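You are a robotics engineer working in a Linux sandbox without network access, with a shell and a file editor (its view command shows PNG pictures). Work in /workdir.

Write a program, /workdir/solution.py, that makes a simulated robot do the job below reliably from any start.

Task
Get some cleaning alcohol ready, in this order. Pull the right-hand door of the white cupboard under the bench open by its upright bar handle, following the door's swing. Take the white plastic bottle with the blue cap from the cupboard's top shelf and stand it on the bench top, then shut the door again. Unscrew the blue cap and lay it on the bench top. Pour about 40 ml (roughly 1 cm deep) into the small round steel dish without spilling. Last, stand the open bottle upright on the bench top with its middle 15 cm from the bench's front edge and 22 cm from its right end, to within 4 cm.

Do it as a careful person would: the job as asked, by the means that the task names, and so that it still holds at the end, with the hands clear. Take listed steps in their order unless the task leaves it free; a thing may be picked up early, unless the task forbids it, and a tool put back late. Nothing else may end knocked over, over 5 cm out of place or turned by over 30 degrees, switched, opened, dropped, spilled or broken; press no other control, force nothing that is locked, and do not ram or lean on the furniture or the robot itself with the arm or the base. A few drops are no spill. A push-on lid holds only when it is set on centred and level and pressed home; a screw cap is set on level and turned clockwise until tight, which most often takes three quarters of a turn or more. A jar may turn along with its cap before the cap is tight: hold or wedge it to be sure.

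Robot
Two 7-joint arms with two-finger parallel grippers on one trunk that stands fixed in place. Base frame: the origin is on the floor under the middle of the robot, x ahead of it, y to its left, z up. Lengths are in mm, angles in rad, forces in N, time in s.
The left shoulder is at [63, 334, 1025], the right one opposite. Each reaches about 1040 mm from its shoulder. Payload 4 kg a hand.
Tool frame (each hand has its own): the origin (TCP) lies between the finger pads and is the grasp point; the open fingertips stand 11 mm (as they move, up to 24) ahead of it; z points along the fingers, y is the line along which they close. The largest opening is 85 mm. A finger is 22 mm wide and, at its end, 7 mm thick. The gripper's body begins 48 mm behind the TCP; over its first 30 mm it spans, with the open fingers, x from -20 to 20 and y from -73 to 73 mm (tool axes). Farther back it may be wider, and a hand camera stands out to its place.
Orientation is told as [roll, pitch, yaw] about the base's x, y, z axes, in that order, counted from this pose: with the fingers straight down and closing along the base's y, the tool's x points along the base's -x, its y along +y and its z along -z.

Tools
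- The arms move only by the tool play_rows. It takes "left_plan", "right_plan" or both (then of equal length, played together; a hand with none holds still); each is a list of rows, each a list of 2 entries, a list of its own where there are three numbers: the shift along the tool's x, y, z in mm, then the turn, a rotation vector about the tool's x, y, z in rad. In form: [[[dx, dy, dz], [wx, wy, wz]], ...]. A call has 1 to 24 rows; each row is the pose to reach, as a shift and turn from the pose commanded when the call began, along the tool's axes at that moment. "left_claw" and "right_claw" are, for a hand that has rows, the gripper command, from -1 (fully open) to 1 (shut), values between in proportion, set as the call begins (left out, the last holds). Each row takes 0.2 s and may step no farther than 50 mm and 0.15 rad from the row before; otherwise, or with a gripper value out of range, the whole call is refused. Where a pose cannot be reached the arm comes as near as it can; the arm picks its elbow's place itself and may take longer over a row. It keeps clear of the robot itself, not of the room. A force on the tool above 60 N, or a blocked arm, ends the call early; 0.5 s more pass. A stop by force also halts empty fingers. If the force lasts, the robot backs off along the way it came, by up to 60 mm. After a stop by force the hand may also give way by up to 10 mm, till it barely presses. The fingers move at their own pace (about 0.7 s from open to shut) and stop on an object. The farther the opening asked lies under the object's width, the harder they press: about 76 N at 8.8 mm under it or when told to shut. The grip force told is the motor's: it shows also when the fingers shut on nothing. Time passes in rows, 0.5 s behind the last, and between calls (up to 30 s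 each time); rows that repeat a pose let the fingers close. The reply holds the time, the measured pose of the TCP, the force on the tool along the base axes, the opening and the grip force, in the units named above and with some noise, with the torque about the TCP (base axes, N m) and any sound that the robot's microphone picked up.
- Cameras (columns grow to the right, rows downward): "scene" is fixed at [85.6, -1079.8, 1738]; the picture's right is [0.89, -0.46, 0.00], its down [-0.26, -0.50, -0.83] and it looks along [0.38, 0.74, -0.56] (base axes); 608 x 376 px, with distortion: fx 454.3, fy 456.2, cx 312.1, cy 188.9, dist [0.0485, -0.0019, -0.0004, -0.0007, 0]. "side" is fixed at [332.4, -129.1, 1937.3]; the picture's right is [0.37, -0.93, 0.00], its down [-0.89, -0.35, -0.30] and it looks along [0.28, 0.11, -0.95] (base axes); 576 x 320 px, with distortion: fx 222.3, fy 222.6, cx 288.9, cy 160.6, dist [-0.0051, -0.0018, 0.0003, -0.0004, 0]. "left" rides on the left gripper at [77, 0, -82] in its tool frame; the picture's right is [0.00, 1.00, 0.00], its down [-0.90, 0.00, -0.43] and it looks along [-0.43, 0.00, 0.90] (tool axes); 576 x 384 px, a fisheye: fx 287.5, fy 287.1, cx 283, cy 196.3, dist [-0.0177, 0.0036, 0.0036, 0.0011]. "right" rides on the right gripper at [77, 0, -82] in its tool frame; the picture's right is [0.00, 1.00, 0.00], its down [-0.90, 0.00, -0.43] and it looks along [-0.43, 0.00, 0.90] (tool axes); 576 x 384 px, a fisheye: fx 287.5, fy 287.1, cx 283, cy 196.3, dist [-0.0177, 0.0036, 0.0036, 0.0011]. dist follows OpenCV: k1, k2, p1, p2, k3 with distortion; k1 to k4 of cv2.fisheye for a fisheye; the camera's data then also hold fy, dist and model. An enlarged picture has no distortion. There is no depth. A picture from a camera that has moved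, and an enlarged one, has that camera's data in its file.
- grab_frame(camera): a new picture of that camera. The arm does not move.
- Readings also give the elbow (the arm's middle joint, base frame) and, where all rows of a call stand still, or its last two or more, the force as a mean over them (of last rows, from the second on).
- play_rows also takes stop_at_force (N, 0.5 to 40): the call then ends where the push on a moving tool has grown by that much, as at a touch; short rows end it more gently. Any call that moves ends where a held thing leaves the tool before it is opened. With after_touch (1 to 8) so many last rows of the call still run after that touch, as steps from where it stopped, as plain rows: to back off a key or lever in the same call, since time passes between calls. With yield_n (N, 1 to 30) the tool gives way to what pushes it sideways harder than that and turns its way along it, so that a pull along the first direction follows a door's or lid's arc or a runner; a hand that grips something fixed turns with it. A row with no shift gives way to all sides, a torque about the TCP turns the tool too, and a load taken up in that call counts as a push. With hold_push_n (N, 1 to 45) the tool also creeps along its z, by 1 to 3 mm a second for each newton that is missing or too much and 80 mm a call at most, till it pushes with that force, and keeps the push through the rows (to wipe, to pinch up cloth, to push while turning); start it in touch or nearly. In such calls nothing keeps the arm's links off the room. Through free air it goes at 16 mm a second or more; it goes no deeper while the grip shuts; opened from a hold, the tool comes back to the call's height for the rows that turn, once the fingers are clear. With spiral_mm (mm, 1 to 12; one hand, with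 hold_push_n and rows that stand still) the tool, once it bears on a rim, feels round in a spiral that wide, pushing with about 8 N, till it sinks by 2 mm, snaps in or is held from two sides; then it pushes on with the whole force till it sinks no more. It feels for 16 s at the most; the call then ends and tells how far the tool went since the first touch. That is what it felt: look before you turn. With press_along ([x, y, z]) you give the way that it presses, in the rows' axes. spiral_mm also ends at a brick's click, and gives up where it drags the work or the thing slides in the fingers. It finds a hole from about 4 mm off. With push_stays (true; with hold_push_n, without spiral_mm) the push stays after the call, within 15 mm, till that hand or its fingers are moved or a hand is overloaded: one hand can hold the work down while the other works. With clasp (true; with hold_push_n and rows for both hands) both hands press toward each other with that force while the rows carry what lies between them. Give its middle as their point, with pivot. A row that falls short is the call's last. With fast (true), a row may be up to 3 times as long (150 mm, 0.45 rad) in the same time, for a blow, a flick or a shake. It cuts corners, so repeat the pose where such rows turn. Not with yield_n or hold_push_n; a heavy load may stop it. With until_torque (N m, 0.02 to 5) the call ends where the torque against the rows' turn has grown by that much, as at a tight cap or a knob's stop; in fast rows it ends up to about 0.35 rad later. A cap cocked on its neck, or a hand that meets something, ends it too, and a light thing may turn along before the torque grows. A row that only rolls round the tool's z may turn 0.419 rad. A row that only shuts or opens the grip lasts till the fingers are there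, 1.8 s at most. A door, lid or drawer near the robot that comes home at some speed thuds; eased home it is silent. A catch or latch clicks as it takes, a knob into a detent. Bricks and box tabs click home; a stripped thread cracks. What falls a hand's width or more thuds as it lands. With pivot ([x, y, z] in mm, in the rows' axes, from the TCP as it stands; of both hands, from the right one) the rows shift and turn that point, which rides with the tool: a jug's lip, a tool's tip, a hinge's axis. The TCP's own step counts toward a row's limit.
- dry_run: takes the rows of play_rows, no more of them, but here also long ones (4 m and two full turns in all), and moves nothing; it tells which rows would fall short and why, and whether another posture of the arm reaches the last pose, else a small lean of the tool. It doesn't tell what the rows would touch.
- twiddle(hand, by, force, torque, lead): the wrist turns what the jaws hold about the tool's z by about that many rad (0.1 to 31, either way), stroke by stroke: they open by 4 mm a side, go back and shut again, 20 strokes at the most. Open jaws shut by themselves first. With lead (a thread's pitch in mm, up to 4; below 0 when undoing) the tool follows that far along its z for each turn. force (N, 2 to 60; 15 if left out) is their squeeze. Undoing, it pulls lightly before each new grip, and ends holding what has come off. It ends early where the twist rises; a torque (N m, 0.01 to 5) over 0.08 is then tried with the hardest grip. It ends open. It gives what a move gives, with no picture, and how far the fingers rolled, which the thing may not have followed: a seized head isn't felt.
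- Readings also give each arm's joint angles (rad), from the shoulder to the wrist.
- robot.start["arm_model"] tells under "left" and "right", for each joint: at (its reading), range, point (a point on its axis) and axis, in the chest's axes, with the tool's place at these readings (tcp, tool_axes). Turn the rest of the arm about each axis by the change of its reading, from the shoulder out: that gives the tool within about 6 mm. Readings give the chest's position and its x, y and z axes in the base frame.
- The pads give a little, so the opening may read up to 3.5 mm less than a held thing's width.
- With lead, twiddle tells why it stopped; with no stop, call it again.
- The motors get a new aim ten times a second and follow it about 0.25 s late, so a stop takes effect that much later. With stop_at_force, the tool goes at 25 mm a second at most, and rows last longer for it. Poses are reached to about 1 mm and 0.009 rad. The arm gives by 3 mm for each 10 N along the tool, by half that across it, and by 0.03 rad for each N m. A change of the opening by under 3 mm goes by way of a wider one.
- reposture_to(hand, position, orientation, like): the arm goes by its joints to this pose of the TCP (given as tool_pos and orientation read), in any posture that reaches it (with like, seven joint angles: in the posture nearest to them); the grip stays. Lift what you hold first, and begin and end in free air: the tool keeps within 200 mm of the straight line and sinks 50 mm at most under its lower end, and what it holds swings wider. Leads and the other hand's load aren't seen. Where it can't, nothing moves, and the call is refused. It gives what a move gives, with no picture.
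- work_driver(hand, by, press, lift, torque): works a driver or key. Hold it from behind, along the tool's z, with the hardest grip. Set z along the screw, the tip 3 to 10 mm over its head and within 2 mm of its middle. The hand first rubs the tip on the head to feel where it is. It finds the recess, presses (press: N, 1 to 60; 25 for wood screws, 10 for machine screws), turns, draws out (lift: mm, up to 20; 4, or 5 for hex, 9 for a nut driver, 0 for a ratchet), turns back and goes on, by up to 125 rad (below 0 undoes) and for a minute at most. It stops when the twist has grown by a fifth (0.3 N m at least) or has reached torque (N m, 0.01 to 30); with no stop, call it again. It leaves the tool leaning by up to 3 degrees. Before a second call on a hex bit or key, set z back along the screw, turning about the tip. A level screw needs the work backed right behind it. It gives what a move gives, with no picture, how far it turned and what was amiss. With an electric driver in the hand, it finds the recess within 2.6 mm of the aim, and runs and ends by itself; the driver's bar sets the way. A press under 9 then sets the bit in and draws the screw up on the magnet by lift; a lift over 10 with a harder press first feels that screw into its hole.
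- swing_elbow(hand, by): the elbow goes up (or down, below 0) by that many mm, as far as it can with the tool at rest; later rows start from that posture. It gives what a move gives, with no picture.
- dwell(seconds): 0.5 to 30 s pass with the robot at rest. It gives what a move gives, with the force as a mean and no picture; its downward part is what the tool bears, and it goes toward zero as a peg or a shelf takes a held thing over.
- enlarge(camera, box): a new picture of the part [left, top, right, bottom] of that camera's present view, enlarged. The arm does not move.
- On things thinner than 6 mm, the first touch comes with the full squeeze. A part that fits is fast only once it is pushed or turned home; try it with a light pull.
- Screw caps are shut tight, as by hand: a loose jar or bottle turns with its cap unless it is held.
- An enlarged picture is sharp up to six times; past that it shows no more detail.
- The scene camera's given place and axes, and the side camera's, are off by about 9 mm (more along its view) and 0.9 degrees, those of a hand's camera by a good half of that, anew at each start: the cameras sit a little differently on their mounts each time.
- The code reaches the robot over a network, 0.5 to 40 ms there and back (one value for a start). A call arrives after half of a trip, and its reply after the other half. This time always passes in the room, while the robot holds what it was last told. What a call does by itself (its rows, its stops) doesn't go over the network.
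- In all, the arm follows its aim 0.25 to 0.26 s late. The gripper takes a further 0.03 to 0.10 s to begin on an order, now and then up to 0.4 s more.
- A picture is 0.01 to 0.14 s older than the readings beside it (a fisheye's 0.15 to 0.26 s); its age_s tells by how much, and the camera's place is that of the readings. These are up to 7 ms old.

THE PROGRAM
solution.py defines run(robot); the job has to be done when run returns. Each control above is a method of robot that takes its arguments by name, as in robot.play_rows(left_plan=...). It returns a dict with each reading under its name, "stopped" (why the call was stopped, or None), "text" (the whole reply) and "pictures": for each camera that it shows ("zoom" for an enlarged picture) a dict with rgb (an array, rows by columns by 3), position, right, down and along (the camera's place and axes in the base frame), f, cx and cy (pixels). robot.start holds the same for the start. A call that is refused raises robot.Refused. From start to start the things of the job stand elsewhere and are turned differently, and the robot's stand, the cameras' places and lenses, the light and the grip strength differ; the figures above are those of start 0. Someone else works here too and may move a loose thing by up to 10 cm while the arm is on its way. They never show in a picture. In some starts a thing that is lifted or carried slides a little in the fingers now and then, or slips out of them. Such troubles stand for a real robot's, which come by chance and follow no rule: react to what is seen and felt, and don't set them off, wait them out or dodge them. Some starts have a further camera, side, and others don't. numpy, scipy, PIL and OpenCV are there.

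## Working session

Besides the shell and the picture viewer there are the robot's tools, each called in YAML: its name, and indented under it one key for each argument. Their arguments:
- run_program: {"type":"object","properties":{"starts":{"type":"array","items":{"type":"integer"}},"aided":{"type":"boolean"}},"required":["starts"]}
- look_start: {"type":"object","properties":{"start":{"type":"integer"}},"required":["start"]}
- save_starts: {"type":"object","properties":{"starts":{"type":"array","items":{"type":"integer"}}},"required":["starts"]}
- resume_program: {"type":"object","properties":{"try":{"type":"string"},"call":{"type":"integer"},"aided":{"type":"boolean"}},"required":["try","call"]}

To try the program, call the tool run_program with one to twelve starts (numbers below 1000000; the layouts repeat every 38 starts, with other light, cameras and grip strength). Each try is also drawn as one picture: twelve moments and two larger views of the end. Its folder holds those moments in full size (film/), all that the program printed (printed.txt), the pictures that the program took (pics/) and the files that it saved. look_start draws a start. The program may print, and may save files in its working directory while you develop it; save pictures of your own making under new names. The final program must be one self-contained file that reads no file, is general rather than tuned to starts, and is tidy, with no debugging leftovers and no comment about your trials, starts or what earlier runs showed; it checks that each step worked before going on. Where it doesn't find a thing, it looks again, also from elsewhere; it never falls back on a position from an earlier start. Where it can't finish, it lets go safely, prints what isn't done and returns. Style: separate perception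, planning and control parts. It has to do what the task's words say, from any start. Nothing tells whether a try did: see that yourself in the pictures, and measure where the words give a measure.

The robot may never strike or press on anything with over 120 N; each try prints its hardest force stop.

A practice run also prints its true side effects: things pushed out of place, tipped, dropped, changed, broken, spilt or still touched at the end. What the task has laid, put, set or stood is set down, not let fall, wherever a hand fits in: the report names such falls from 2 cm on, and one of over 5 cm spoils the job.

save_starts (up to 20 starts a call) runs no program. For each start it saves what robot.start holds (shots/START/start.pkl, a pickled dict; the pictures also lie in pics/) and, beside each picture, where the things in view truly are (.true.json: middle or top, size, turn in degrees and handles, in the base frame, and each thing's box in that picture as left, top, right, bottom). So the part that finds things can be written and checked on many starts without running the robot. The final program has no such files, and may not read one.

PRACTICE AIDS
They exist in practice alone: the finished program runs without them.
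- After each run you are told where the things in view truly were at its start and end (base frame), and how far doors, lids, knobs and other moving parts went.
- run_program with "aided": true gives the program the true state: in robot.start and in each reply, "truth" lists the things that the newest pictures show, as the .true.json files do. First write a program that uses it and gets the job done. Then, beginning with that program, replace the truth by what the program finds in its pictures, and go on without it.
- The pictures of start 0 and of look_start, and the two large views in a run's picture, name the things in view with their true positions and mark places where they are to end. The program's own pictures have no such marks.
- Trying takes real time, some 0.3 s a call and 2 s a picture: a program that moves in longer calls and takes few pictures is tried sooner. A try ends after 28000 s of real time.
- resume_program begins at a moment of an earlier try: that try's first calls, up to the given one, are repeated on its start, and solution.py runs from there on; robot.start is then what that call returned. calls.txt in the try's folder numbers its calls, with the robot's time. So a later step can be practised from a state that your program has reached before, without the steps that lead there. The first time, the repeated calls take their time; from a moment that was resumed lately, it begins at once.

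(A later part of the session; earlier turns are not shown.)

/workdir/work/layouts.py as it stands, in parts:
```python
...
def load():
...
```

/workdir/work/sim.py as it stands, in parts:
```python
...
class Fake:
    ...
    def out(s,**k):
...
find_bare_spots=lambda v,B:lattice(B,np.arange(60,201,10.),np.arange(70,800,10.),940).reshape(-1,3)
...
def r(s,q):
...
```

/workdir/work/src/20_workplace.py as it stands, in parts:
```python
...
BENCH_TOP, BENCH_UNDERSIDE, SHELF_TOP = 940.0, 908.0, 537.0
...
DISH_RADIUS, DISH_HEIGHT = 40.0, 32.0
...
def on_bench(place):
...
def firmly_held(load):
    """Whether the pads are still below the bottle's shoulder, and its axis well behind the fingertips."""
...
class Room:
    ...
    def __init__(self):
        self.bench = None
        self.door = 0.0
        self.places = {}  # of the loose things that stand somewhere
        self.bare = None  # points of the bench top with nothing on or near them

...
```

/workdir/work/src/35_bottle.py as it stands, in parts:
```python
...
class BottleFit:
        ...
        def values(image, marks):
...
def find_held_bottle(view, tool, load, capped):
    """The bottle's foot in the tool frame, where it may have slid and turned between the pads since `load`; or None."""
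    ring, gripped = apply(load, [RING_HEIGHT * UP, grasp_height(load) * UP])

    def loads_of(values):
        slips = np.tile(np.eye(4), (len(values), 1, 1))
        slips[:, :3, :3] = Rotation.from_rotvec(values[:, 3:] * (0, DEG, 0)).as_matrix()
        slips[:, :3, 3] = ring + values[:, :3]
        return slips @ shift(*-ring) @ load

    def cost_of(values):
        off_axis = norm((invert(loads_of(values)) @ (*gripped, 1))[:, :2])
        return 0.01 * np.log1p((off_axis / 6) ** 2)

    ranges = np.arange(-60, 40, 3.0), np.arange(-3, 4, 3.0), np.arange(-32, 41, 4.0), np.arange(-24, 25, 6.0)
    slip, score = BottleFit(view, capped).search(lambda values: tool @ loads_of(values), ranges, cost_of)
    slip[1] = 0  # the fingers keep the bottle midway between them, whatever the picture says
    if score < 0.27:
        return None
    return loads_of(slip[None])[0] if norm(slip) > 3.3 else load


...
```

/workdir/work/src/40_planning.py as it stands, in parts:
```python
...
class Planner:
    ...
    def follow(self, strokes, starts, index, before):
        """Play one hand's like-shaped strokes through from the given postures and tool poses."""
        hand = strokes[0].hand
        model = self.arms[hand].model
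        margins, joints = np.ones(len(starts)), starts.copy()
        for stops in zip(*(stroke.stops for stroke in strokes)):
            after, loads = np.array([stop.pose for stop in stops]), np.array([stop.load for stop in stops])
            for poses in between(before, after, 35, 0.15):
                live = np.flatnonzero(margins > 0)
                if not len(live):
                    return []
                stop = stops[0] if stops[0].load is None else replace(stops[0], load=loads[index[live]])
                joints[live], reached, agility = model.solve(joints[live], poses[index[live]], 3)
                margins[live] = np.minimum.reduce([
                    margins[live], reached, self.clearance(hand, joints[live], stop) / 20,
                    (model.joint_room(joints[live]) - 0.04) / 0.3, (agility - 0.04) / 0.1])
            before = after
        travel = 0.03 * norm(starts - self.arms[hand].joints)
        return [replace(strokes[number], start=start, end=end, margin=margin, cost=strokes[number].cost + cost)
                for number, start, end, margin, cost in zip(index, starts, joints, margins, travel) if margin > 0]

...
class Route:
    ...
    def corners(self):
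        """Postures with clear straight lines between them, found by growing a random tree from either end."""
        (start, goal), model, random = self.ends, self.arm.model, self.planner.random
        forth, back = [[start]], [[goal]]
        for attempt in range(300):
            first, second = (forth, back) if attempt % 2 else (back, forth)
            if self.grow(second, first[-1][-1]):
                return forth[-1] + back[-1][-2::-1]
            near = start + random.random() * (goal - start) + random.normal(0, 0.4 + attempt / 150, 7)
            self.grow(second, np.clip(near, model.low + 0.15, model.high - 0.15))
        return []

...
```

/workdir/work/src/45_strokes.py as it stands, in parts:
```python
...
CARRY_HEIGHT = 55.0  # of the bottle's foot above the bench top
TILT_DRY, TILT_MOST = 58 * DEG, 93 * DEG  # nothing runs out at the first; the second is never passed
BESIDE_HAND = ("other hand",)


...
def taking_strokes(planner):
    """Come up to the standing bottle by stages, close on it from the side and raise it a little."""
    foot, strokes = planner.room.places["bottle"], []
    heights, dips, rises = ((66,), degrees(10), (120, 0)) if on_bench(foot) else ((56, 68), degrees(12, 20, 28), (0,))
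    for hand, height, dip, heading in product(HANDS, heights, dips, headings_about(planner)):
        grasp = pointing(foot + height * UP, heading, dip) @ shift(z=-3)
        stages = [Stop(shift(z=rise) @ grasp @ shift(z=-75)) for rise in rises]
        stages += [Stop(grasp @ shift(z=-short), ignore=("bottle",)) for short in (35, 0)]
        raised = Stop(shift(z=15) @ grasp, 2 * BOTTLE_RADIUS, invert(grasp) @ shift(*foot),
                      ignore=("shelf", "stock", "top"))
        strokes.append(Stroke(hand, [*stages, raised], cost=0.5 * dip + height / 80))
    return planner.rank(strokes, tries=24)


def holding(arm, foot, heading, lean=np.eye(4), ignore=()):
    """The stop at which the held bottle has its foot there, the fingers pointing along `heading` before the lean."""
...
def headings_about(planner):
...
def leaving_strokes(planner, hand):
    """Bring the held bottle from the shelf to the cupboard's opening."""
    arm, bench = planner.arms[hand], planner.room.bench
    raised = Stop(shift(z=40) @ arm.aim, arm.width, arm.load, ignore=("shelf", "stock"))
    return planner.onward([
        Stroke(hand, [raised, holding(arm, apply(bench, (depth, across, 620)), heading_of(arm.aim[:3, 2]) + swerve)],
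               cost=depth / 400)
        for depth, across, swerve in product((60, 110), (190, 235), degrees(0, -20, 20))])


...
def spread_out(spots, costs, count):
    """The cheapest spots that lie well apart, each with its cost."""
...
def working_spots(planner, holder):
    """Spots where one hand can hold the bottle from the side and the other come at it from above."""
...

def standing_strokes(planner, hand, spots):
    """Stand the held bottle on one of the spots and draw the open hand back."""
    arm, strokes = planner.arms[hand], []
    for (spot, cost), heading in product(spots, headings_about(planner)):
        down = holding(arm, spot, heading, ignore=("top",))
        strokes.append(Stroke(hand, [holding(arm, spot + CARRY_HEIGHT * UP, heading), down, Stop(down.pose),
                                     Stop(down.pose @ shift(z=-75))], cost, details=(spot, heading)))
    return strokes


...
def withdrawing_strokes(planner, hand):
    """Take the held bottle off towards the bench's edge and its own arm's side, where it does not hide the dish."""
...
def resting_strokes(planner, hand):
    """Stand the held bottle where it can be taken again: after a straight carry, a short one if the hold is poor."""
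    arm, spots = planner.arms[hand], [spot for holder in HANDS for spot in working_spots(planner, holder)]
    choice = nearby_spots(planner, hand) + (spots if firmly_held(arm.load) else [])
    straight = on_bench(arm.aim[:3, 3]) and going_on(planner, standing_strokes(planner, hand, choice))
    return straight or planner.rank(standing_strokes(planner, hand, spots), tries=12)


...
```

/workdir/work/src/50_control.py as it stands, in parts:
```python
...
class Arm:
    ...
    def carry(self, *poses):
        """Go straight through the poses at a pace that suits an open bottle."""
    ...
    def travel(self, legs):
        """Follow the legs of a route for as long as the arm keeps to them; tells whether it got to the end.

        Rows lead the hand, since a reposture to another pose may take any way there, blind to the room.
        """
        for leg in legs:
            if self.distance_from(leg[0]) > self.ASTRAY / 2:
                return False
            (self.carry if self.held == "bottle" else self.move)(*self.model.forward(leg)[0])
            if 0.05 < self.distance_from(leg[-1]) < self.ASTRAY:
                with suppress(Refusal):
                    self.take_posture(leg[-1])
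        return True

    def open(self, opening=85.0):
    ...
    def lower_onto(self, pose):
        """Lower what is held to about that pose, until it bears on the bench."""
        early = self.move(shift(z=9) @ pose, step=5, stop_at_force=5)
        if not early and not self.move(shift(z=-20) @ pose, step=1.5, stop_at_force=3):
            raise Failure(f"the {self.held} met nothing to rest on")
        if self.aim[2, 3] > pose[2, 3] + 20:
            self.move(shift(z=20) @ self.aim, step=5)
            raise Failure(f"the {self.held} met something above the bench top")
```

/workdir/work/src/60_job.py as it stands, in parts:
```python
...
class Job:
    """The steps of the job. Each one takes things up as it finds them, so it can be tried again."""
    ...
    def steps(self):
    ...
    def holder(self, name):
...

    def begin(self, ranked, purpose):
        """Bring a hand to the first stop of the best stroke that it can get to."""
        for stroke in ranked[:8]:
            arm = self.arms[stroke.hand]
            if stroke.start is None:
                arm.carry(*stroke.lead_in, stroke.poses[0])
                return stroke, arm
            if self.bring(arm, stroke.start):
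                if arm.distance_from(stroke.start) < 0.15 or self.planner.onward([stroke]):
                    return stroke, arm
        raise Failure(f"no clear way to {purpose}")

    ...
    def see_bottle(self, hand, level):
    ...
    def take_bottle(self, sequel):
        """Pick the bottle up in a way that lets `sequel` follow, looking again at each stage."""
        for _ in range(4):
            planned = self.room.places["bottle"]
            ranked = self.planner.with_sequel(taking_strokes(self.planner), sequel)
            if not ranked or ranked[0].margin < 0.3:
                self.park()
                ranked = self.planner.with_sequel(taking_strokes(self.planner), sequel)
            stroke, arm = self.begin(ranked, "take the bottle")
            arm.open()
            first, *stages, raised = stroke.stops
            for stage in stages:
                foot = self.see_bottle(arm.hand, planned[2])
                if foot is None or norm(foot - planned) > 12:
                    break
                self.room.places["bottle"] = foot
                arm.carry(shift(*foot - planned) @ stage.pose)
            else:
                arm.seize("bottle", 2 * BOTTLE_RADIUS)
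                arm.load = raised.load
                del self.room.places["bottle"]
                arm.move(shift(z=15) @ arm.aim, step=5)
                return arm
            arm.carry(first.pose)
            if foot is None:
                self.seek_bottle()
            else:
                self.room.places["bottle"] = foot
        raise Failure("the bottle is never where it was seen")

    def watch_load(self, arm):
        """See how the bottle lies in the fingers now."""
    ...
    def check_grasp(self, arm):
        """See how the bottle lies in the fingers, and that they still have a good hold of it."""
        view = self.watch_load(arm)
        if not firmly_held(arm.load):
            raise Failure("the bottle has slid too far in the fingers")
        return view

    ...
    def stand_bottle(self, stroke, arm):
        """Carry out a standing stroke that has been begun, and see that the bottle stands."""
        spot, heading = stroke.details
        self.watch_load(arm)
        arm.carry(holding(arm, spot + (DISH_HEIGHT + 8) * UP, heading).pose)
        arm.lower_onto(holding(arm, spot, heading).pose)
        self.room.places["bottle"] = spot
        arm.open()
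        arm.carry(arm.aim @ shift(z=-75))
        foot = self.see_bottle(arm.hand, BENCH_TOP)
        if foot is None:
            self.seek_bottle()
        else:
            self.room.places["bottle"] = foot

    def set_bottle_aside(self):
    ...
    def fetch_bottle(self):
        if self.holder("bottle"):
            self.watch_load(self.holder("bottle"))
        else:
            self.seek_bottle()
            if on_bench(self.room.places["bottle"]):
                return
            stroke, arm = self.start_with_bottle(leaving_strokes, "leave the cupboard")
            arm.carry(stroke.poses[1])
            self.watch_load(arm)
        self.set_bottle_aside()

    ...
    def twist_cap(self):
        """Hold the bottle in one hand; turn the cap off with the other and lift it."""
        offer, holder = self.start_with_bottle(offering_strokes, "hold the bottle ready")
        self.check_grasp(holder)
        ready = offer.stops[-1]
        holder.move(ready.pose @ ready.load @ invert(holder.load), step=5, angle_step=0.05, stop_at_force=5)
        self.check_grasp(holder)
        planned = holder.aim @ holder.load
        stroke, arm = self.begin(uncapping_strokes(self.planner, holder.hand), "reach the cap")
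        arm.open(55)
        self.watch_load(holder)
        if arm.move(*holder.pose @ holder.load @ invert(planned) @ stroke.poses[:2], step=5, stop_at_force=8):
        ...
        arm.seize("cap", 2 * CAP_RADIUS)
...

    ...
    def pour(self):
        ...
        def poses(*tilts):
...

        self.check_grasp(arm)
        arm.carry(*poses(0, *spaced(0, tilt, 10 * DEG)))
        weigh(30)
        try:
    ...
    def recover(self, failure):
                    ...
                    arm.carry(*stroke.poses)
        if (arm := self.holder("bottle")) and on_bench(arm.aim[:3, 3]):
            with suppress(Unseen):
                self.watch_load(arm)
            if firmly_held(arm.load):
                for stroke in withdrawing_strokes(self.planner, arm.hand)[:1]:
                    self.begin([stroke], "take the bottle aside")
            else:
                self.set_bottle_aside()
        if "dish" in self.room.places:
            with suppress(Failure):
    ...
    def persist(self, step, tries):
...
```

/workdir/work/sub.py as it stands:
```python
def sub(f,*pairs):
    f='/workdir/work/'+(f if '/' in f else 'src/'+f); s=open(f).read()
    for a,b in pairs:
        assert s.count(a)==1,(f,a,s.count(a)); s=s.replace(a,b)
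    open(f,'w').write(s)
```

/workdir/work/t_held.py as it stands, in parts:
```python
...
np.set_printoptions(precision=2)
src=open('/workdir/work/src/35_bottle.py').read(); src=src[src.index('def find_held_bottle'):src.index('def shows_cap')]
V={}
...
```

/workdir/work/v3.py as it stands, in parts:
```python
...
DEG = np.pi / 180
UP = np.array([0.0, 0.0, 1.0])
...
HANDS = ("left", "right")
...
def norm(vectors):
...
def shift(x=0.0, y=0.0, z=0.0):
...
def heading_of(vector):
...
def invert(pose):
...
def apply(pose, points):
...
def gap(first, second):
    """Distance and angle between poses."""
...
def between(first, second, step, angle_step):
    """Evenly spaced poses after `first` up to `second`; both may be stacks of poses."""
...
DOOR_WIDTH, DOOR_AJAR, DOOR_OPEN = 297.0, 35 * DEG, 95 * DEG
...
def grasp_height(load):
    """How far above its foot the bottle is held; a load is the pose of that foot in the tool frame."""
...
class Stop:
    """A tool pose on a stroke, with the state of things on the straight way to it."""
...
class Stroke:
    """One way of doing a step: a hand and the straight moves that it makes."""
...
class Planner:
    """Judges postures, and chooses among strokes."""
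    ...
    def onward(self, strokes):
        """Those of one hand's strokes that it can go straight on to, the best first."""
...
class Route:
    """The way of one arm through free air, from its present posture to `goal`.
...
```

```bash
cd /workdir; grep -n -A16 "def find_bare_spots" work/src/30_perception.py; grep -n -A14 "^def between" work/src/10_geometry.py; grep -n -A4 "^def gap" work/src/10_geometry.py; grep -n "BOTTLE = " -A2 work/src/40_planning.py; cat work/sim.py | head -150; cat work/simall.sh
```

```text
194:def find_bare_spots(views, bench):
195-    """Points of the bench top's front part with no edge and no thing within a hand's breadth."""
196-    cell = 2.5
197-    points = lattice(bench, np.arange(0, 330, cell), np.arange(0, 860, cell), BENCH_TOP)
198-    plain, seen = np.zeros((2, *points.shape[:2]))
199-    for view in views:
200-        colour = view.sample(view.colour, points)
201-        plain += norm(blur(colour, 2.5) - blur(colour, 10)) < 0.3
202-        seen += np.isfinite(colour[..., 0])
203-    clear = ndimage.distance_transform_edt(np.pad(plain > seen / 2, 1))[1:-1, 1:-1] * cell > 55
204-    return points[::4, ::4][clear[::4, ::4]]
205-
206-
207-def rim_scores(view, frame, xs, ys):
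208-    """Places on the bench top, 2 mm apart, and how well the dish's rim shows as a bright ring over each."""
209-    cell, border = 2.0, 22
210-    ticks = (np.arange(low - border * cell, high + border * cell, cell) for low, high in (xs, ys))
83:def between(first, second, step, angle_step):
84-    """Evenly spaced poses after `first` up to `second`; both may be stacks of poses."""
85-    distance, angle = gap(first, second)
86-    count = max(1, int(np.ceil(max(np.max(distance) / step, np.max(angle) / angle_step))))
87-    swing = rotation_vector(first[..., :3, :3].swapaxes(-1, -2) @ second[..., :3, :3])
88-    poses = []
89-    for share in np.arange(1, count + 1) / count:
90-        pose = first + share * (second - first)
91-        pose[..., :3, :3] = first[..., :3, :3] @ Rotation.from_rotvec(share * swing).as_matrix()
92-        poses.append(pose)
93-    return poses
94-
95-
96-def pointing(position, heading, dip, roll=0.0):
97-    """Tool pose with the fingers along `heading`, `dip` below level, and the camera on top."""
77:def gap(first, second):
78-    """Distance and angle between poses."""
79-    angle = norm(rotation_vector(first[..., :3, :3].swapaxes(-1, -2) @ second[..., :3, :3]))
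80-    return norm(first[..., :3, 3] - second[..., :3, 3]), angle
81-
11:    BOTTLE = np.array([(0, 0, 20, 30), (0, 0, 56, 27), (0, 0, 92, 27), (0, 0, 136, 16)], float)
12-
13-    def __init__(self, model, chest):
# offline kinematic stand-in for planning tests: python3 work/sim.py seed layouts...
import os; os.environ['OMP_NUM_THREADS']=os.environ['OPENBLAS_NUM_THREADS']='1'
exec(open('/workdir/work/fake.py').read())
np.set_printoptions(suppress=True,precision=2,linewidth=200)
class Fake:
    class Refused(Exception): pass
    def __init__(s,i,rng,move):
        s.start,T=L[i]; s.B=true_bench(T); s.a={h:FA(s.start,h) for h in HANDS}; s.t=0; s.rng=rng; s.move=move
        s.aim={h:a.model.forward(a.joints[None])[0][0] for h,a in s.a.items()}
        s.dish=np.r_[T['steel dish']['centre'][:2],940.]
        s.uv=(rng.uniform(110,335),rng.uniform(110,300)) if move else (rng.uniform(140,270),rng.uniform(200,270))
        s.bottle=shift(*apply(s.B,(*s.uv,537))); s.att=None; s.most=0; s.cap=None
    def shove(s,p,keep,far):
        for _ in range(99):
            q=p+turn(z=s.rng.uniform(0,7))[:3,0]*s.rng.uniform(40,100); u,v,_=apply(invert(s.B),q)
            if 42<u<250 and v>45 and norm(q-keep)>far: return q
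        return p
    def out(s,**k):
        r=dict(stopped=None,text='click',t=s.t)
        if s.att: s.bottle=s.aim[s.att[0]]@s.att[1]
        for h,a in s.a.items():
            P=s.aim[h]; r.update({h+'_tool_pos':P[:3,3],h+'_orientation':orientation_of(P),h+'_width':a.width,h+'_joint angles':a.joints,h+'_mean force':[0,0,0],h+'_grip_force':50})
        if s.att:
            if s.cap is not None: s.most=max(s.most,np.arccos(min(1,s.bottle[2,2]))/DEG)
            r[s.att[0]+'_mean force']=[0,0,-1.5+max(0,s.most-78.5)*.07]
        return {**r,**k}
    def go(s,h,P):
        a=s.a[h]; q,ok,_=a.model.solve(a.joints[None],P[None],6); a.joints=q[0]; s.aim[h]=P
        if not ok[0] or a.model.joint_room(q)[0]<0: LOG.append('!!UNREACH')
    def play_rows(s,stop_at_force=None,**k):
        h='left' if 'left_plan' in k else 'right'; A=s.aim[h]; s.t+=.5
        for d,w in k[h+'_plan']:
            s.go(h,A@shift(*d)@turn(*w)); s.t+=.2; s.out()
            if stop_at_force and ((s.att and s.att[0]==h and s.bottle[2,3]<940) or (s.a[h].width==30 and s.aim[h][2,3]<965)): return s.out(stopped='touch')
        if h+'_claw' in k:
            w=(1-k[h+'_claw'])*42.5
            for t in (12,30,52):
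                if abs(w-(t-7))<.5 and (t<52 or norm(s.aim[h][:3,3]-s.bottle[:3,3])<80): w=t
            s.a[h].width=w
            if w==52: s.att=(h,invert(s.aim[h])@s.bottle)
            elif s.att and s.att[0]==h: s.att=None; s.bottle[2,3]=940
            elif w==55: s.cap=np.r_[apply(s.aim[h],(0,0,24))[:2],940]
        return s.out()
    def reposture_to(s,hand,like,**k):
        a=s.a[hand]; s.n=getattr(s,'n',0)+1; s.t+=.7+np.abs(a.joints-like).max()*2.6; a.joints=np.array(like); s.aim[hand]=a.model.forward(a.joints[None])[0][0]; return s.out()
    def dwell(s,seconds): s.t+=seconds; return s.out()
    def twiddle(s,hand,**k):
        for _ in range(8): s.go(hand,s.aim[hand]@turn(z=-.2))
        s.t+=47; return s.out(text='it has come off')
class V: stated=np.eye(4)
Eyes.look=lambda s,*c:V()
find_bench=lambda v:W.B; measure_bench=lambda v,b:W.B; find_mount=lambda *a:np.eye(4); shows_cap=lambda *a:False; find_white=lambda *a:0; shows_dish=lambda *a:True; find_dish=lambda *a,**k:W.dish; find_handle=lambda *a:np.zeros(3)
find_bare_spots=lambda v,B:lattice(B,np.arange(60,201,10.),np.arange(70,800,10.),940).reshape(-1,3)
find_standing_bottle=lambda *a:W.bottle[:3,3].copy(); find_held_bottle=lambda v,T,*a:invert(T)@W.bottle; find_cap=lambda *a:W.cap
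_b=Job.begin; _r=0
def b(s,r,p):
    st,a=_b(s,r,p)
    if 'clear' not in p and ('look' not in p or st.margin<.8): LOG.append(f'{p.split()[0][:2]}{p.split()[-1][0].upper()}'+('=' if st.start is None else ':')+f'{st.hand[0]}{st.margin:.1f}')
    return st,a
def r(s,q):
    a,st=_r(s,q); LOG.append(f'{q.__name__[:4]}:{st.margin:.1f}'); return a,st
Job.begin=b
_t=Arm.travel
def tr(s,l):
    r=_t(s,l)
    if not r: LOG.append('!!ASTRAY')
    return r
Arm.travel=tr
if __name__=='__main__':
  seed=int(sys.argv[1])
  for i in (map(int,sys.argv[2:]) if sys.argv[2:] else stands()):
    W=Fake(i,np.random.default_rng(seed*100+i),seed>=10); LOG=[]; job=Job(W); t=time.time()
    for n,(name,step) in enumerate(job.steps()):
        if W.move and 'shut' in name:
            if W.rng.random()<.5: W.bottle[:3,3]=W.shove(W.bottle[:3,3],W.dish,85)
            else: W.dish=W.shove(W.dish,W.bottle[:3,3],85); job.room.places['dish']=W.dish
        for k in range(3):
            try: step(); break
            except Failure as f: LOG.append(f'!![{name}: {f}]')
        else: break
    print(i,np.round(W.uv),' '.join(LOG),f'rep {W.n} sim {W.t:.0f} cpu {time.time()-t:.0f}',flush=True)
cd /workdir; S=$1
(timeout 560 python3 work/sim.py $S 8 27 2 12 10 26 3 > /tmp/a.txt 2>&1 & timeout 560 python3 work/sim.py $S 5 0 7 37 1 6 24 > /tmp/b.txt 2>&1; wait); cat /tmp/a.txt /tmp/b.txt | sed 's/reach-handle/H/g;s/take-bottle/T/g;s/reach-cap/C/g' | cut -c1-400
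```

```bash
cd /workdir; python3 - <<'E'
exec(open('/workdir/work/sub.py').read())
sub('35_bottle.py',
("        return 0.01 * np.log1p((off_axis / 6) ** 2)\n","        return 0.01 * np.log1p((off_axis / 6) ** 2) + 0.015 * np.log1p((values[:, 3] / 6) ** 2)\n"),
("    if score < 0.27:","    if score < 0.22:"))
sub('20_workplace.py',
("        self.bare = None  # points","        self.shelved = None  # the bottle's place on the shelf\n        self.bare = None  # points"))
sub('50_control.py',
("""(self.carry if self.held == "bottle" else self.move)""","(self.carry if self.held else self.move)"))
sub('45_strokes.py',
('''def standing_strokes(planner, hand, spots):
    """Stand the held bottle on one of the spots and draw the open hand back."""
    arm, strokes = planner.arms[hand], []
    for (spot, cost), heading in product(spots, headings_about(planner)):
        down = holding(arm, spot, heading, ignore=("top",))
        strokes.append(Stroke(hand, [holding(arm, spot + CARRY_HEIGHT * UP, heading), down, Stop(down.pose),
                                     Stop(down.pose @ shift(z=-75))], cost, details=(spot, heading)))
    return strokes
''','''def standing_strokes(planner, hand, spots, height=CARRY_HEIGHT):
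    """Lower the held bottle from that height onto one of the spots, and draw the open hand back."""
    arm, strokes = planner.arms[hand], []
    for (spot, cost), heading in product(spots, headings_about(planner)):
        down = holding(arm, spot, heading, ignore=SUPPORTS)
        strokes.append(Stroke(hand, [replace(down, pose=shift(z=height) @ down.pose), down, Stop(down.pose),
                                     Stop(down.pose @ shift(z=-75))], cost, details=(spot, heading)))
    return strokes


def returning_strokes(planner, hand):
    """Stand the held bottle with hardly a lift or a turn: back on the shelf, or on the bench right below it."""
    arm, room = planner.arms[hand], planner.room
    spots = [(room.shelved, 0)]
    if on_bench(arm.aim[:3, 3]):
        distances = norm(room.bare[:, :2] - (arm.aim @ arm.load)[:2, 3])
        spots = [(spot, 0) for spot, distance in spread_out(room.bare, distances, 1) if distance < 30]
    return planner.onward([replace(stroke, cost=gap(arm.aim, stroke.poses[0])[1])
                           for stroke in standing_strokes(planner, hand, spots, height=10)])
'''),
('''    """Stand the held bottle where it can be taken again: after a straight carry, a short one if the hold is poor."""
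    arm, spots = planner.arms[hand], [spot for holder in HANDS for spot in working_spots(planner, holder)]
''','''    """Stand the held bottle where it can be taken again, after a straight carry; at once if the hold is poor."""
    arm, spots = planner.arms[hand], [spot for holder in HANDS for spot in working_spots(planner, holder)]
    if not firmly_held(arm.load) and (returning := returning_strokes(planner, hand)):
        return returning
'''),
('''BESIDE_HAND = ("other hand",)\n''','''BESIDE_HAND, SUPPORTS = ("other hand",), ("top", "shelf", "stock")\n'''),
('''invert(grasp) @ shift(*foot),
                      ignore=("shelf", "stock", "top"))''','''invert(grasp) @ shift(*foot), ignore=SUPPORTS)'''),
('''arm.width, arm.load, ignore=("shelf", "stock"))''','''arm.width, arm.load, ignore=SUPPORTS)'''))
sub('60_job.py',
('''    def begin(self, ranked, purpose):''','''    def convey(self, arm, *poses):
        """Carry what is held straight through the poses; a bottle is looked at after each stretch of the way."""
        if arm.held != "bottle":
            arm.carry(*poses)
            return
        look = self.check_grasp if firmly_held(arm.load) else self.watch_load
        for pose in poses:
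            if not np.allclose(pose, arm.aim):
                for halt in between(arm.aim, pose, 130, 1.0):
                    arm.carry(halt)
                    look(arm)

    def begin(self, ranked, purpose):'''),
("                arm.carry(*stroke.lead_in, stroke.poses[0])","                self.convey(arm, *stroke.lead_in, stroke.poses[0])"),
('''                del self.room.places["bottle"]
''','''                del self.room.places["bottle"]
                if not on_bench(foot):
                    self.room.shelved = foot
'''),
('''            self.watch_load(arm)
            ranked = sequel(self.planner, arm.hand)
            if not on_bench(arm.aim[:3, 3]) or ranked and firmly_held(arm.load):''','''            self.check_grasp(arm)
            ranked = sequel(self.planner, arm.hand)
            if ranked or not on_bench(arm.aim[:3, 3]):'''),
('''        arm.carry(holding(arm, spot + (DISH_HEIGHT + 8) * UP, heading).pose)
        arm.lower_onto(holding(arm, spot, heading).pose)
''','''        down = holding(arm, spot, heading).pose
        arm.carry(shift(z=np.clip(arm.aim[2, 3] - down[2, 3], 10, DISH_HEIGHT + 8)) @ down)
        arm.lower_onto(down)
'''),
("        foot = self.see_bottle(arm.hand, BENCH_TOP)\n","        foot = self.see_bottle(arm.hand, spot[2])\n"),
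('''            self.watch_load(self.holder("bottle"))
        else:''','''            self.check_grasp(self.holder("bottle"))
        else:'''),
('''            arm.carry(stroke.poses[1])
            self.watch_load(arm)
''','''            self.convey(arm, stroke.poses[1])
'''),
('''"hold the bottle ready")
        self.check_grasp(holder)
''','''"hold the bottle ready")
'''),
('''        self.check_grasp(arm)
        arm.carry(*poses(0, *spaced''','''        arm.carry(*poses(0, *spaced'''),
('''        if (arm := self.holder("bottle")) and on_bench(arm.aim[:3, 3]):
            with suppress(Unseen):
                self.watch_load(arm)
            if firmly_held(arm.load):
                for stroke in withdrawing_strokes(self.planner, arm.hand)[:1]:
                    self.begin([stroke], "take the bottle aside")
            else:
                self.set_bottle_aside()
''','''        if arm := self.holder("bottle"):
            with suppress(Unseen):
                self.watch_load(arm)
            if not firmly_held(arm.load):
                self.set_bottle_aside()
            elif on_bench(arm.aim[:3, 3]):
                for stroke in withdrawing_strokes(self.planner, arm.hand)[:1]:
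                    self.begin([stroke], "take the bottle aside")
'''))
sub('50_control.py',("until it bears on the bench.","until it bears on what is below."),("met something above the bench top","met something on its way down"))
E
bash work/simall.sh 11
```

```text
8 [207. 225.] reH:l0.9 reH:r0.6 taB:r1.0 leC=r1.0 seD:r1.0 reH:r0.9 reH:l0.4 taB:l0.6 taB:l0.6 hoR=l1.0 reC:r1.0 laD:r0.4 poP=l0.9 stP=l0.6 rep 59 sim 1049 cpu 21
27 [296. 218.] reH:l1.0 reH:r0.4 taB:r1.0 leC=r1.0 seD:r1.0 reH:r0.8 reH:l0.6 taB:r0.6 taB:r1.0 hoR=r1.0 reC:l1.0 laD=l1.0 poP=r0.9 stP=r0.6 rep 65 sim 995 cpu 19
2 [232. 120.] reH:l0.9 reH:r0.4 taB:r0.5 leC=r1.0 seD:r1.0 reH:r0.7 reH:l0.9 taB:l0.6 hoR=l0.9 reC:r0.9 laD=r0.8 poP=l0.9 stP=l0.6 rep 73 sim 1100 cpu 16
12 [242. 212.] reH:l0.9 reH:r0.6 taB:r1.0 leC=r1.0 seD:r1.0 reH:r0.9 reH:r0.6 taB:l0.6 hoR=l0.8 reC:r0.8 laD:r1.0 poP=l0.9 stP=l0.6 rep 67 sim 1045 cpu 14
10 [220. 216.] reH:l1.0 reH:r0.5 taB:r1.0 leC=r1.0 seD:r1.0 reH:r0.9 reH:l0.7 taB:l0.6 hoR=l1.0 reC:r1.0 laD:r0.7 poP=l0.9 stP=l0.6 rep 63 sim 1029 cpu 15
26 [160. 254.] reH:l0.9 reH:r0.6 taB:r1.0 leC=r1.0 seD:r1.0 reH:r0.9 reH:r0.6 taB:l0.8 hoR=l0.8 reC:r0.8 laD=r0.9 poP=l0.9 stP=l0.6 rep 79 sim 1119 cpu 16
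3 [161. 251.] reH:l1.0 reH:r0.6 taB:r1.0 leC=r1.0 seD:r1.0 reH:r0.9 reH:l0.6 taB:r1.0 hoR=r1.0 reC:l1.0 laD=l0.7 poP=r0.9 stP=r0.6 rep 53 sim 1011 cpu 14
5 [257. 211.] reH:l1.0 reH:r0.6 taB:r1.0 leC=r1.0 seD:r1.0 reH:r0.9 reH:l0.9 taB:r0.6 taB:r1.0 hoR=r1.0 reC:l1.0 laD=l1.0 poP=r0.9 stP=r0.6 rep 51 sim 1009 cpu 19
0 [154. 152.] reH:l1.0 reH:r0.8 taB:r1.0 leC=r1.0 seD:r1.0 reH:r1.0 reH:r0.8 taB:r1.0 hoR=r1.0 reC:l1.0 laD=l0.7 poP=r0.9 stP=r0.6 rep 54 sim 981 cpu 18
7 [275. 206.] reH:l1.0 reH:r0.6 taB:r1.0 leC=r1.0 seD:r1.0 reH:r1.0 reH:l1.0 taB:l0.6 taB:l1.0 hoR=l1.0 reC:r1.0 laD=r0.2 poP=l0.9 stP=l0.6 rep 52 sim 983 cpu 16
37 [144. 264.] reH:r1.0 reH:r1.0 taB:l0.6 leC=l1.0 seD:l1.0 reH:r0.9 reH:l1.0 taB:r0.9 hoR=r1.0 reC:l1.0 laD=l0.8 poP=r0.8 stP=r0.6 rep 81 sim 1106 cpu 17
1 [310. 123.] reH:l1.0 reH:r0.9 !![stand the bottle on the bench: no clear way to take the bottle] !![stand the bottle on the bench: no clear way to take the bottle] !![stand the bottle on the bench: no clear way to take the bottle] rep 47 sim 483 cpu 11
6 [286. 282.] reH:r1.0 reH:r1.0 taB:l0.5 leC=l1.0 seD:l1.0 reH:r0.9 reH:l1.0 taB:r0.9 taB:r1.0 hoR=r1.0 reC:l1.0 laD=l0.8 seD=r0.9 taB:l0.8 poP=l0.8 stP=l0.6 rep 61 sim 1043 cpu 17
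24 [151. 193.] reH:l1.0 reH:r0.4 taB:r1.0 leC=r1.0 seD:r1.0 reH:r0.9 reH:l0.9 taB:r0.9 taB:r0.6 hoR=r0.9 reC:l0.9 laD=l0.9 poP=r0.8 stP=r0.6 rep 56 sim 984 cpu 14
```

```bash
cd /workdir; cat > work/sim_slide.py <<'E'
import sys
src=open('/workdir/work/sim.py').read(); src=src[:src.index("if __name__")]
src=src.replace("s.bottle[2,3]<940)","s.bottle[2,3]<(940 if s.bottle[2,3]>800 else 537))").replace("s.bottle[2,3]=940","s.bottle[2,3]=940 if s.bottle[2,3]>800 else 537")
exec(src)
_wl=Job.watch_load
def wl(s,arm):
    import traceback
    names=[f.name for f in traceback.extract_stack()]
    if 'convey' in names and 'recover' not in names and firmly_held(arm.load) and W.left>0 and W.rng.random()<(.5 if W.bottle[2,3]<800 else .25):
        d=min(108-grasp_height(W.att[1]),W.bottle[2,3]-(940 if W.bottle[2,3]>800 else 537)); W.left-=1
        W.att=(W.att[0],W.att[1]@shift(z=-d)); W.out(); LOG.append(f'<SLIDE{d:.0f}>')
    return _wl(s,arm)
Job.watch_load=wl
_rs=returning_strokes
def returning_strokes(*a): r=_rs(*a); LOG.append(f'ret{len(r)}'); return r
_p=print
def print(*a,**k): LOG.append('['+a[0][14:44]+']') if 'slid too far' not in a[0] else 0
seed=int(sys.argv[1])
for i in map(int,sys.argv[2:]):
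    W=Fake(i,np.random.default_rng(seed*100+i),False); W.left=5; LOG=[]; job=Job(W)
    try:
        for name,step in job.steps(): job.persist(step,8)
    except Failure as f: LOG.append(f'GAVEUP {f}')
    _p(i,' '.join(x for x in LOG if x[:3]!='reH'),flush=True)
E
(timeout 560 python3 work/sim_slide.py 1 8 27 2 12 10 > /tmp/a.txt 2>&1 & timeout 560 python3 work/sim_slide.py 1 5 0 37 1 6 > /tmp/b.txt 2>&1; wait); cat /tmp/a.txt /tmp/b.txt | cut -c1-520
```

```text
8 taB:r1.0 <SLIDE51> ret3 seD=r0.9 taB:r1.0 <SLIDE51> ret3 seD=r1.0 taB:r1.0 <SLIDE51> ret3 seD=r0.8 taB:r1.0 <SLIDE51> ret3 seD=r1.0 [no clear way to take the bottl] taB:r1.0 <SLIDE51> ret3 seD=r1.0 taB:r1.0 leC=r1.0 seD:r1.0 taB:r0.6 hoR=r1.0 reC:l1.0 laD:l1.0 poP=r0.9 stP=r0.6
27 taB:r1.0 <SLIDE51> ret4 seD=r1.0 taB:r1.0 leC=r1.0 <SLIDE51> ret4 seD=r1.0 taB:r1.0 leC=r1.0 seD:r0.3 taB:l0.6 hoR=l0.9 reC:r0.9 laD=r1.0 <SLIDE41> ret1 seD=l1.0 taB:l0.6 <SLIDE41> ret1 seD=l1.0 taB:l0.6 poP=l0.9 stP=l0.6
2 taB:r1.0 leC=r1.0 <SLIDE51> ret3 seD=r1.0 taB:r1.0 leC=r1.0 <SLIDE51> ret3 seD=r1.0 taB:r1.0 leC=r1.0 seD:r1.0 taB:l0.6 <SLIDE41> ret2 seD=l1.0 taB:r0.6 <SLIDE41> ret1 seD=r1.0 taB:r0.6 hoR=r1.0 reC:l1.0 laD=l1.0 <SLIDE41> ret1 seD=r1.0 taB:l0.6 poP=l0.9 stP=l0.6
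12 taB:r0.8 leC=r1.0 <SLIDE39> ret2 seD=r1.0 taB:r0.8 <SLIDE39> ret2 seD=r1.0 taB:r0.8 <SLIDE39> ret2 seD=r1.0 taB:r0.8 leC=r1.0 <SLIDE39> ret2 seD=r1.0 taB:r0.8 <SLIDE39> ret2 seD=r1.0 taB:r0.8 leC=r1.0 seD:r0.9 taB:r0.6 hoR=r0.9 reC:l0.9 laD=l0.9 poP=r0.9 stP=r0.6
10 taB:r1.0 leC=r1.0 <SLIDE51> ret3 seD=r1.0 taB:r1.0 leC=r1.0 <SLIDE51> ret3 seD=r1.0 taB:r1.0 leC=r1.0 <SLIDE51> ret3 seD=r1.0 taB:r1.0 <SLIDE51> ret3 seD=r1.0 taB:r1.0 leC=r1.0 <SLIDE51> ret3 seD=r1.0 taB:r1.0 leC=r1.0 seD:r1.0 taB:r0.6 hoR=r0.9 reC:l1.0 laD=l1.0 poP=r0.9 stP=r0.6
5 taB:r0.5 <SLIDE39> ret2 seD=r1.0 taB:r0.5 leC=r1.0 <SLIDE39> ret2 seD=r1.0 taB:r0.5 <SLIDE39> ret2 seD=r1.0 taB:r0.5 leC=r1.0 seD:r1.0 taB:r0.9 hoR=r1.0 reC:l1.0 laD=l1.0 <SLIDE41> ret7 seD=r1.0 taB:r0.6 poP=r0.9 stP=r0.6
0 taB:r1.0 <SLIDE51> ret3 seD=r1.0 taB:r1.0 <SLIDE51> ret3 seD=r1.0 taB:r1.0 leC=r1.0 seD:r1.0 taB:l0.6 <SLIDE41> ret8 seD=l1.0 taB:l0.9 hoR=l1.0 reC:r1.0 laD=r1.0 poP=l0.9 stP=l0.6
37 [no clear way to take the bottl] [no clear way to take the bottl] [no clear way to take the bottl] [no clear way to take the bottl] [no clear way to take the bottl] taB:l1.0 <SLIDE51> ret3 seD=l1.0 taB:l0.9 leC=l0.9 <SLIDE51> ret3 seD=l0.9 taB:l1.0 <SLIDE51> GAVEUP the bottle has slid too far in the fingers
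1 [no clear way to take the bottl] taB:r1.0 leC=r1.0 <SLIDE51> ret3 seD=r0.8 taB:r1.0 leC=r1.0 <SLIDE51> ret3 seD=r0.8 taB:r1.0 leC=r1.0 <SLIDE51> ret3 seD=r0.9 taB:r1.0 leC=r1.0 <SLIDE51> ret3 seD=r1.0 taB:r1.0 <SLIDE51> ret2 seD=r1.0 taB:r1.0 leC=r1.0 seD:r1.0 taB:l0.6 hoR=l1.0 reC:r1.0 laD:r0.6 poP=l0.9 stP=l0.6
6 taB:l1.0 <SLIDE51> ret2 seD=l1.0 taB:l1.0 <SLIDE51> ret2 seD=l1.0 taB:l1.0 leC=l1.0 <SLIDE51> ret2 seD=l1.0 taB:l1.0 <SLIDE51> ret2 seD=l1.0 taB:l1.0 <SLIDE51> ret2 seD=l1.0 taB:l1.0 leC=l1.0 seD:l1.0 taB:r0.6 hoR=r1.0 reC:l1.0 laD=l0.8 seD=r0.9 taB:l0.9 poP=l0.9 stP=l0.6
```

```bash
cd /workdir; cat > work/sim_take.py <<'E'
import sys
src=open('/workdir/work/sim.py').read(); src=src[:src.index("if __name__")]
exec(src)
_ws=Planner.with_sequel
def ws(s,r,q,**k):
    o=_ws(s,r,q,**k); LOG.append(f'ranked{len(r)}({r and round(r[0].margin,2)})/{len(o)}({o and o[0].hand[0]+str(round(o[0].margin,2))})'); return o
Planner.with_sequel=ws
_lg=Route.legs
def lg(s):
    t=time.time(); r=_lg(s)
    if not r: LOG.append(f'NOROUTE {s.hand} {s.room_at_ends} {s.ends.round(1).tolist()}')
    return r
Route.legs=lg
seed=int(sys.argv[1])
for a in sys.argv[2:]:
    i,*uv=map(int,a.split(','))
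    W=Fake(i,np.random.default_rng(seed*100+i),seed>=10); LOG=[]; job=Job(W)
    if uv: W.uv=uv; W.bottle=shift(*apply(W.B,(*uv,537)))
    job.room.bench=W.B; job.room.door=DOOR_OPEN; job.room.places['dish']=W.dish; job.room.bare=find_bare_spots(0,W.B); t=time.time()
    for k in range(3):
        try: job.fetch_bottle(); break
        except Failure as f: LOG.append(f'!![{f}]')
    print(i,np.round(W.uv),'bench',W.B[:2,3].round(),round(heading_of(W.B[:3,0])/DEG),' '.join(LOG),f'cpu {time.time()-t:.0f}',flush=True)
E
python3 work/sim_take.py 1 37 1 8 1,310,123| cut -c1-900
```

```text
37 [252. 219.] bench [686. 233.] 45 ranked101(1.0)/1(l1.0) taB:l1.0 leC=l1.0 seD:l1.0 cpu 3
1 [263. 225.] bench [ 700. -371.] 0 ranked110(1.0)/1(r1.0) taB:r1.0 leC=r1.0 seD:r1.0 cpu 2
8 [251. 244.] bench [ 500. -421.] 0 ranked90(1.0)/1(r0.95) taB:r1.0 leC=r0.7 seD:r1.0 cpu 4
1 [310 123] bench [ 700. -371.] 0 ranked0([])/0([]) ranked0([])/0([]) !![no clear way to take the bottle] ranked0([])/0([]) ranked0([])/0([]) !![no clear way to take the bottle] ranked0([])/0([]) ranked0([])/0([]) !![no clear way to take the bottle] cpu 5
```

```bash
cd /workdir; sed -i "s/^    job.room.bench=W.B; job.room.door=DOOR_OPEN.*/    job.survey(); job.swing_door(DOOR_OPEN); LOG=[]; t=time.time()/" work/sim_take.py; (python3 work/sim_take.py 1 37 > /tmp/a.txt & python3 work/sim_take.py 1 1 > /tmp/b.txt; wait); cat /tmp/a.txt /tmp/b.txt | cut -c1-1500
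```

```text
37 [252. 219.] bench [686. 233.] 45 ranked108(0.88)/1(l0.64) NOROUTE left [75.99 19.3 ] [[-2.1, -1.7, -2.4, 2.0, -1.3, -0.5, -0.7], [0.4, 1.5, 0.5, 1.6, -1.4, -0.6, -0.0]] !![no clear way to take the bottle] ranked106(1.0)/1(l1.0) NOROUTE left [75.99 42.53] [[-2.1, -1.7, -2.4, 2.0, -1.3, -0.5, -0.7], [0.3, 1.5, 0.3, 1.7, -0.9, -1.0, -0.3]] !![no clear way to take the bottle] NOROUTE left [173.24  75.99] [[-1.4, 0.0, -0.4, 1.1, 0.0, 1.9, -0.1], [-2.2, -1.6, -2.5, 2.0, -1.3, -0.8, -0.6]] ranked76(1.0)/1(l1.0) taB:l1.0 leC=l1.0 seD:l1.0 cpu 9
1 [263. 225.] bench [ 700. -371.] 0 ranked112(1.0)/1(r1.0) NOROUTE right [75.96 21.21] [[-2.2, -1.7, -2.3, 1.7, -0.5, -0.9, -0.9], [0.5, 1.7, 0.6, 1.1, -0.1, -0.8, -0.6]] !![no clear way to take the bottle] ranked120(1.0)/1(r1.0) taB:r1.0 leC=r1.0 seD:r1.0 cpu 5
```

```bash
cd /workdir; sed -n 1,58p work/src/40_planning.py; python3 - <<'E'
import re
s=open('/workdir/work/sim.py').read()
s=s.replace("if __name__=='__main__':","""_lg=Route.legs
def lg(s):
    r=_lg(s)
    if not r: LOG.append('!NOROUTE'+''.join('F' if abs(q[2])>1.9 else 'n' for q in s.ends))
    elif abs(s.ends[1][2])>1.9: LOG.append('flip')
    return r
Route.legs=lg
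if __name__=='__main__':""")
open('/workdir/work/sim.py','w').write(s)
E
python3 - <<'E'
import pickle,glob,numpy as np
d=pickle.load(open(glob.glob('/workdir/shots/*/start.pkl')[0],'rb'))
m=d['arm_model']['left']; print([j['range'] for j in (m['joints'] if 'joints' in m else [])] or m.keys())
E
bash work/simall.sh 2 | sed -E 's/ (reH|taB|leC|seD|hoR|reC|laD|poP|stP)[:=][lr][0-9.]+/ ./g'
```

```text
# ======================================================================================
# Planning: arms, obstacles, postures and routes
# ======================================================================================

class ArmModel:
    """Kinematics and a sphere hull of one arm. Joint angles come as stacks, one row a posture."""

    # Spheres along the links: between which joints, how far along, and the radius.
    LINKS = [(1, 3, 0.25, 70), (1, 3, 0.45, 65), (1, 3, 0.65, 65), (1, 3, 0.82, 72), (1, 3, 1, 88),
             (3, 5, 0.25, 68), (3, 5, 0.5, 58), (3, 5, 0.75, 62), (3, 5, 1, 76), (5, 6, 0.35, 58), (5, 6, 0.7, 52)]
    BOTTLE = np.array([(0, 0, 20, 30), (0, 0, 56, 27), (0, 0, 92, 27), (0, 0, 136, 16)], float)

    def __init__(self, model, chest):
        self.reference = np.array(model["at"])
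        self.low, self.high = np.array(model["range"]).T
        self.points = apply(chest, model["point"])
        self.axes = unit(np.array(model["axis"])) @ chest[:3, :3].T
        tool = shift(*model["tcp"])
        tool[:3, :3] = np.array(model["tool_axes"]).T
        self.tool = chest @ tool
        self.skew = np.array([np.cross(np.eye(3), axis) for axis in self.axes])
        self.shoulder = self.points[1]

    def forward(self, joints):
        """Tool poses, and a point on and the direction of each joint's axis."""
        change = (joints - self.reference)[:, :, None, None]
        turns = np.eye(3) + np.sin(change) * self.skew + (1 - np.cos(change)) * (self.skew @ self.skew)
        points, axes = np.empty((2, len(joints), 7, 3))
        rotation, offset = np.eye(3), np.zeros(3)
        for i in range(7):
            points[:, i] = rotation @ self.points[i] + offset
            axes[:, i] = rotation @ self.axes[i]
            rotation = rotation @ turns[:, i]
            offset = points[:, i] - rotation @ self.points[i]
        motion = np.tile(np.eye(4), (len(joints), 1, 1))
        motion[:, :3, :3], motion[:, :3, 3] = rotation, offset
        return motion @ self.tool, points, axes

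    def solve(self, joints, targets, rounds):
        """Move to the targets by least joint motion, as the arm itself does in rows.

        Returns the joints, whether each target was reached, and the distance from a singularity.
        """
        for remaining in range(rounds, -1, -1):
            tool, points, axes = self.forward(joints)
            twist = np.cross(tool[:, :3, :3], targets[:, :3, :3], axis=1).sum(2) / 2
            facing = np.sum(tool[:, :3, :3] * targets[:, :3, :3], axis=(1, 2)) > 1
            twist[~facing] /= norm(twist[~facing])[:, None] + 1e-9
            error = np.hstack([(targets[:, :3, 3] - tool[:, :3, 3]) / 300, twist])
            jacobian = np.dstack([np.cross(axes, tool[:, None, :3, 3] - points) / 300, axes])
            square = jacobian.swapaxes(1, 2) @ jacobian
            if remaining:
                step = (jacobian @ np.linalg.solve(square + 1e-3 * np.eye(6), error[..., None]))[..., 0]
                joints = joints + step / np.maximum(1, np.abs(step).max(1) / 0.6)[:, None]
        return joints, norm(error) < 0.01, np.sqrt(np.abs(np.linalg.eigvalsh(square)[:, 0]))

    def joint_room(self, joints):
        return np.minimum(joints - self.low, self.high - joints).min(1)
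dict_keys(['at', 'range', 'point', 'axis', 'slides', 'tcp', 'tool_axes'])
8 [264. 248.] flip . . !NOROUTEnn !NOROUTEnn . . . flip . flip . flip flip flip . . . . . . rep 71 sim 1075 cpu 17
27 [205. 234.] flip . flip . flip !NOROUTEFn !NOROUTEFn . . . . . . . . . . . rep 66 sim 1048 cpu 18
2 [185. 231.] flip flip . . . . . . . . . . . . . rep 73 sim 1075 cpu 17
12 [214. 221.] . . . . . . . . . . . . . flip rep 60 sim 1011 cpu 17
10 [234. 248.] flip . . . . . . . . . . . . . rep 52 sim 990 cpu 16
26 [227. 249.] flip flip . flip . flip . . . flip flip . flip flip . flip flip . . . . . . flip rep 71 sim 1084 cpu 17
3 [242. 224.] flip . . . . . flip flip . flip . flip . . . . . . flip rep 53 sim 1020 cpu 18
5 [258. 216.] flip . . . . . flip flip . flip . flip flip . . . . . . flip rep 52 sim 995 cpu 14
0 [224. 246.] flip . . . . . . . . . . . . . rep 57 sim 999 cpu 16
7 [176. 235.] . . . . . . . flip flip flip . . . . . . flip rep 56 sim 995 cpu 16
37 [202. 206.] flip . flip . flip flip . . . . flip . . . . . . . rep 63 sim 1034 cpu 20
1 [269. 238.] . . flip !NOROUTEFn !![stand the bottle on the bench: no clear way to take the bottle] . . . . . . . . . . . rep 57 sim 1079 cpu 20
6 [252. 227.] flip flip . . . . . flip . . flip flip flip . . flip . . flip . . . . flip rep 52 sim 1033 cpu 17
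24 [210. 218.] flip flip . . . . . . . . . flip . . . . flip rep 64 sim 1010 cpu 18
```

```bash
cd /workdir; python3 - <<'E'
exec(open('/workdir/work/sub.py').read())
sub('40_planning.py',
('''        travel = 0.03 * norm(starts - self.arms[hand].joints)
''','''        rolled_over = np.maximum(np.abs(starts[:, 2]) - 1.5, 0)  # the upper arm; there are few routes on from there
        costs = 0.03 * norm(starts - self.arms[hand].joints) + 0.3 * rolled_over
'''),
("zip(index, starts, joints, margins, travel)","zip(index, starts, joints, margins, costs)"),
("for attempt in range(300):","for attempt in range(1200):"),
("0.4 + attempt / 150, 7)","0.4 + attempt % 240 / 150, 7)"))
E
bash work/simall.sh 2 | sed -E 's/ (reH|taB|leC|seD|hoR|reC|laD|poP|stP)[:=][lr](1.0|0.[5-9])/ ./g'
```

```text
8 [264. 248.] . . . . . . reH:l0.4 . . . . . . rep 72 sim 1077 cpu 21
27 [205. 234.] . reH:r0.4 . . . . . . . . . . . rep 67 sim 1035 cpu 17
2 [185. 231.] . reH:r0.4 . . . . . . . . . . . rep 69 sim 1005 cpu 15
12 [214. 221.] . . . . . . . . . . . . . rep 62 sim 1026 cpu 16
10 [234. 248.] . . . . . . . . . . . . . rep 68 sim 1039 cpu 14
26 [227. 249.] . . . . . . . . . . . . . rep 72 sim 1049 cpu 15
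3 [242. 224.] . . . . . . . . . . . . . rep 54 sim 988 cpu 15
5 [258. 216.] . . . . . . . . . . . . . rep 51 sim 1022 cpu 19
0 [224. 246.] . . . . . . . . . . . . . rep 59 sim 1013 cpu 17
7 [176. 235.] . . . . . . . . . . . . . rep 54 sim 973 cpu 15
37 [202. 206.] . . . . . . . . . . . . . rep 47 sim 1016 cpu 18
1 [269. 238.] . . . . . . . . . . . . . rep 50 sim 996 cpu 14
6 [252. 227.] . . . . . . . . . . . . . . . rep 58 sim 1076 cpu 17
24 [210. 218.] . reH:r0.4 . . . . . . . . . . . rep 69 sim 1028 cpu 15
```

```bash
cd /workdir; for s in 1 3; do bash work/simall.sh $s | sed -E 's/ (reH|taB|leC|seD|hoR|reC|laD|poP|stP)[:=][lr](1.0|0.[4-9])//g' | grep -E "!|flip|:"; done
```

```text
27 [148. 215.] seD:r0.3 stP=r0.3 rep 65 sim 1030 cpu 18
```

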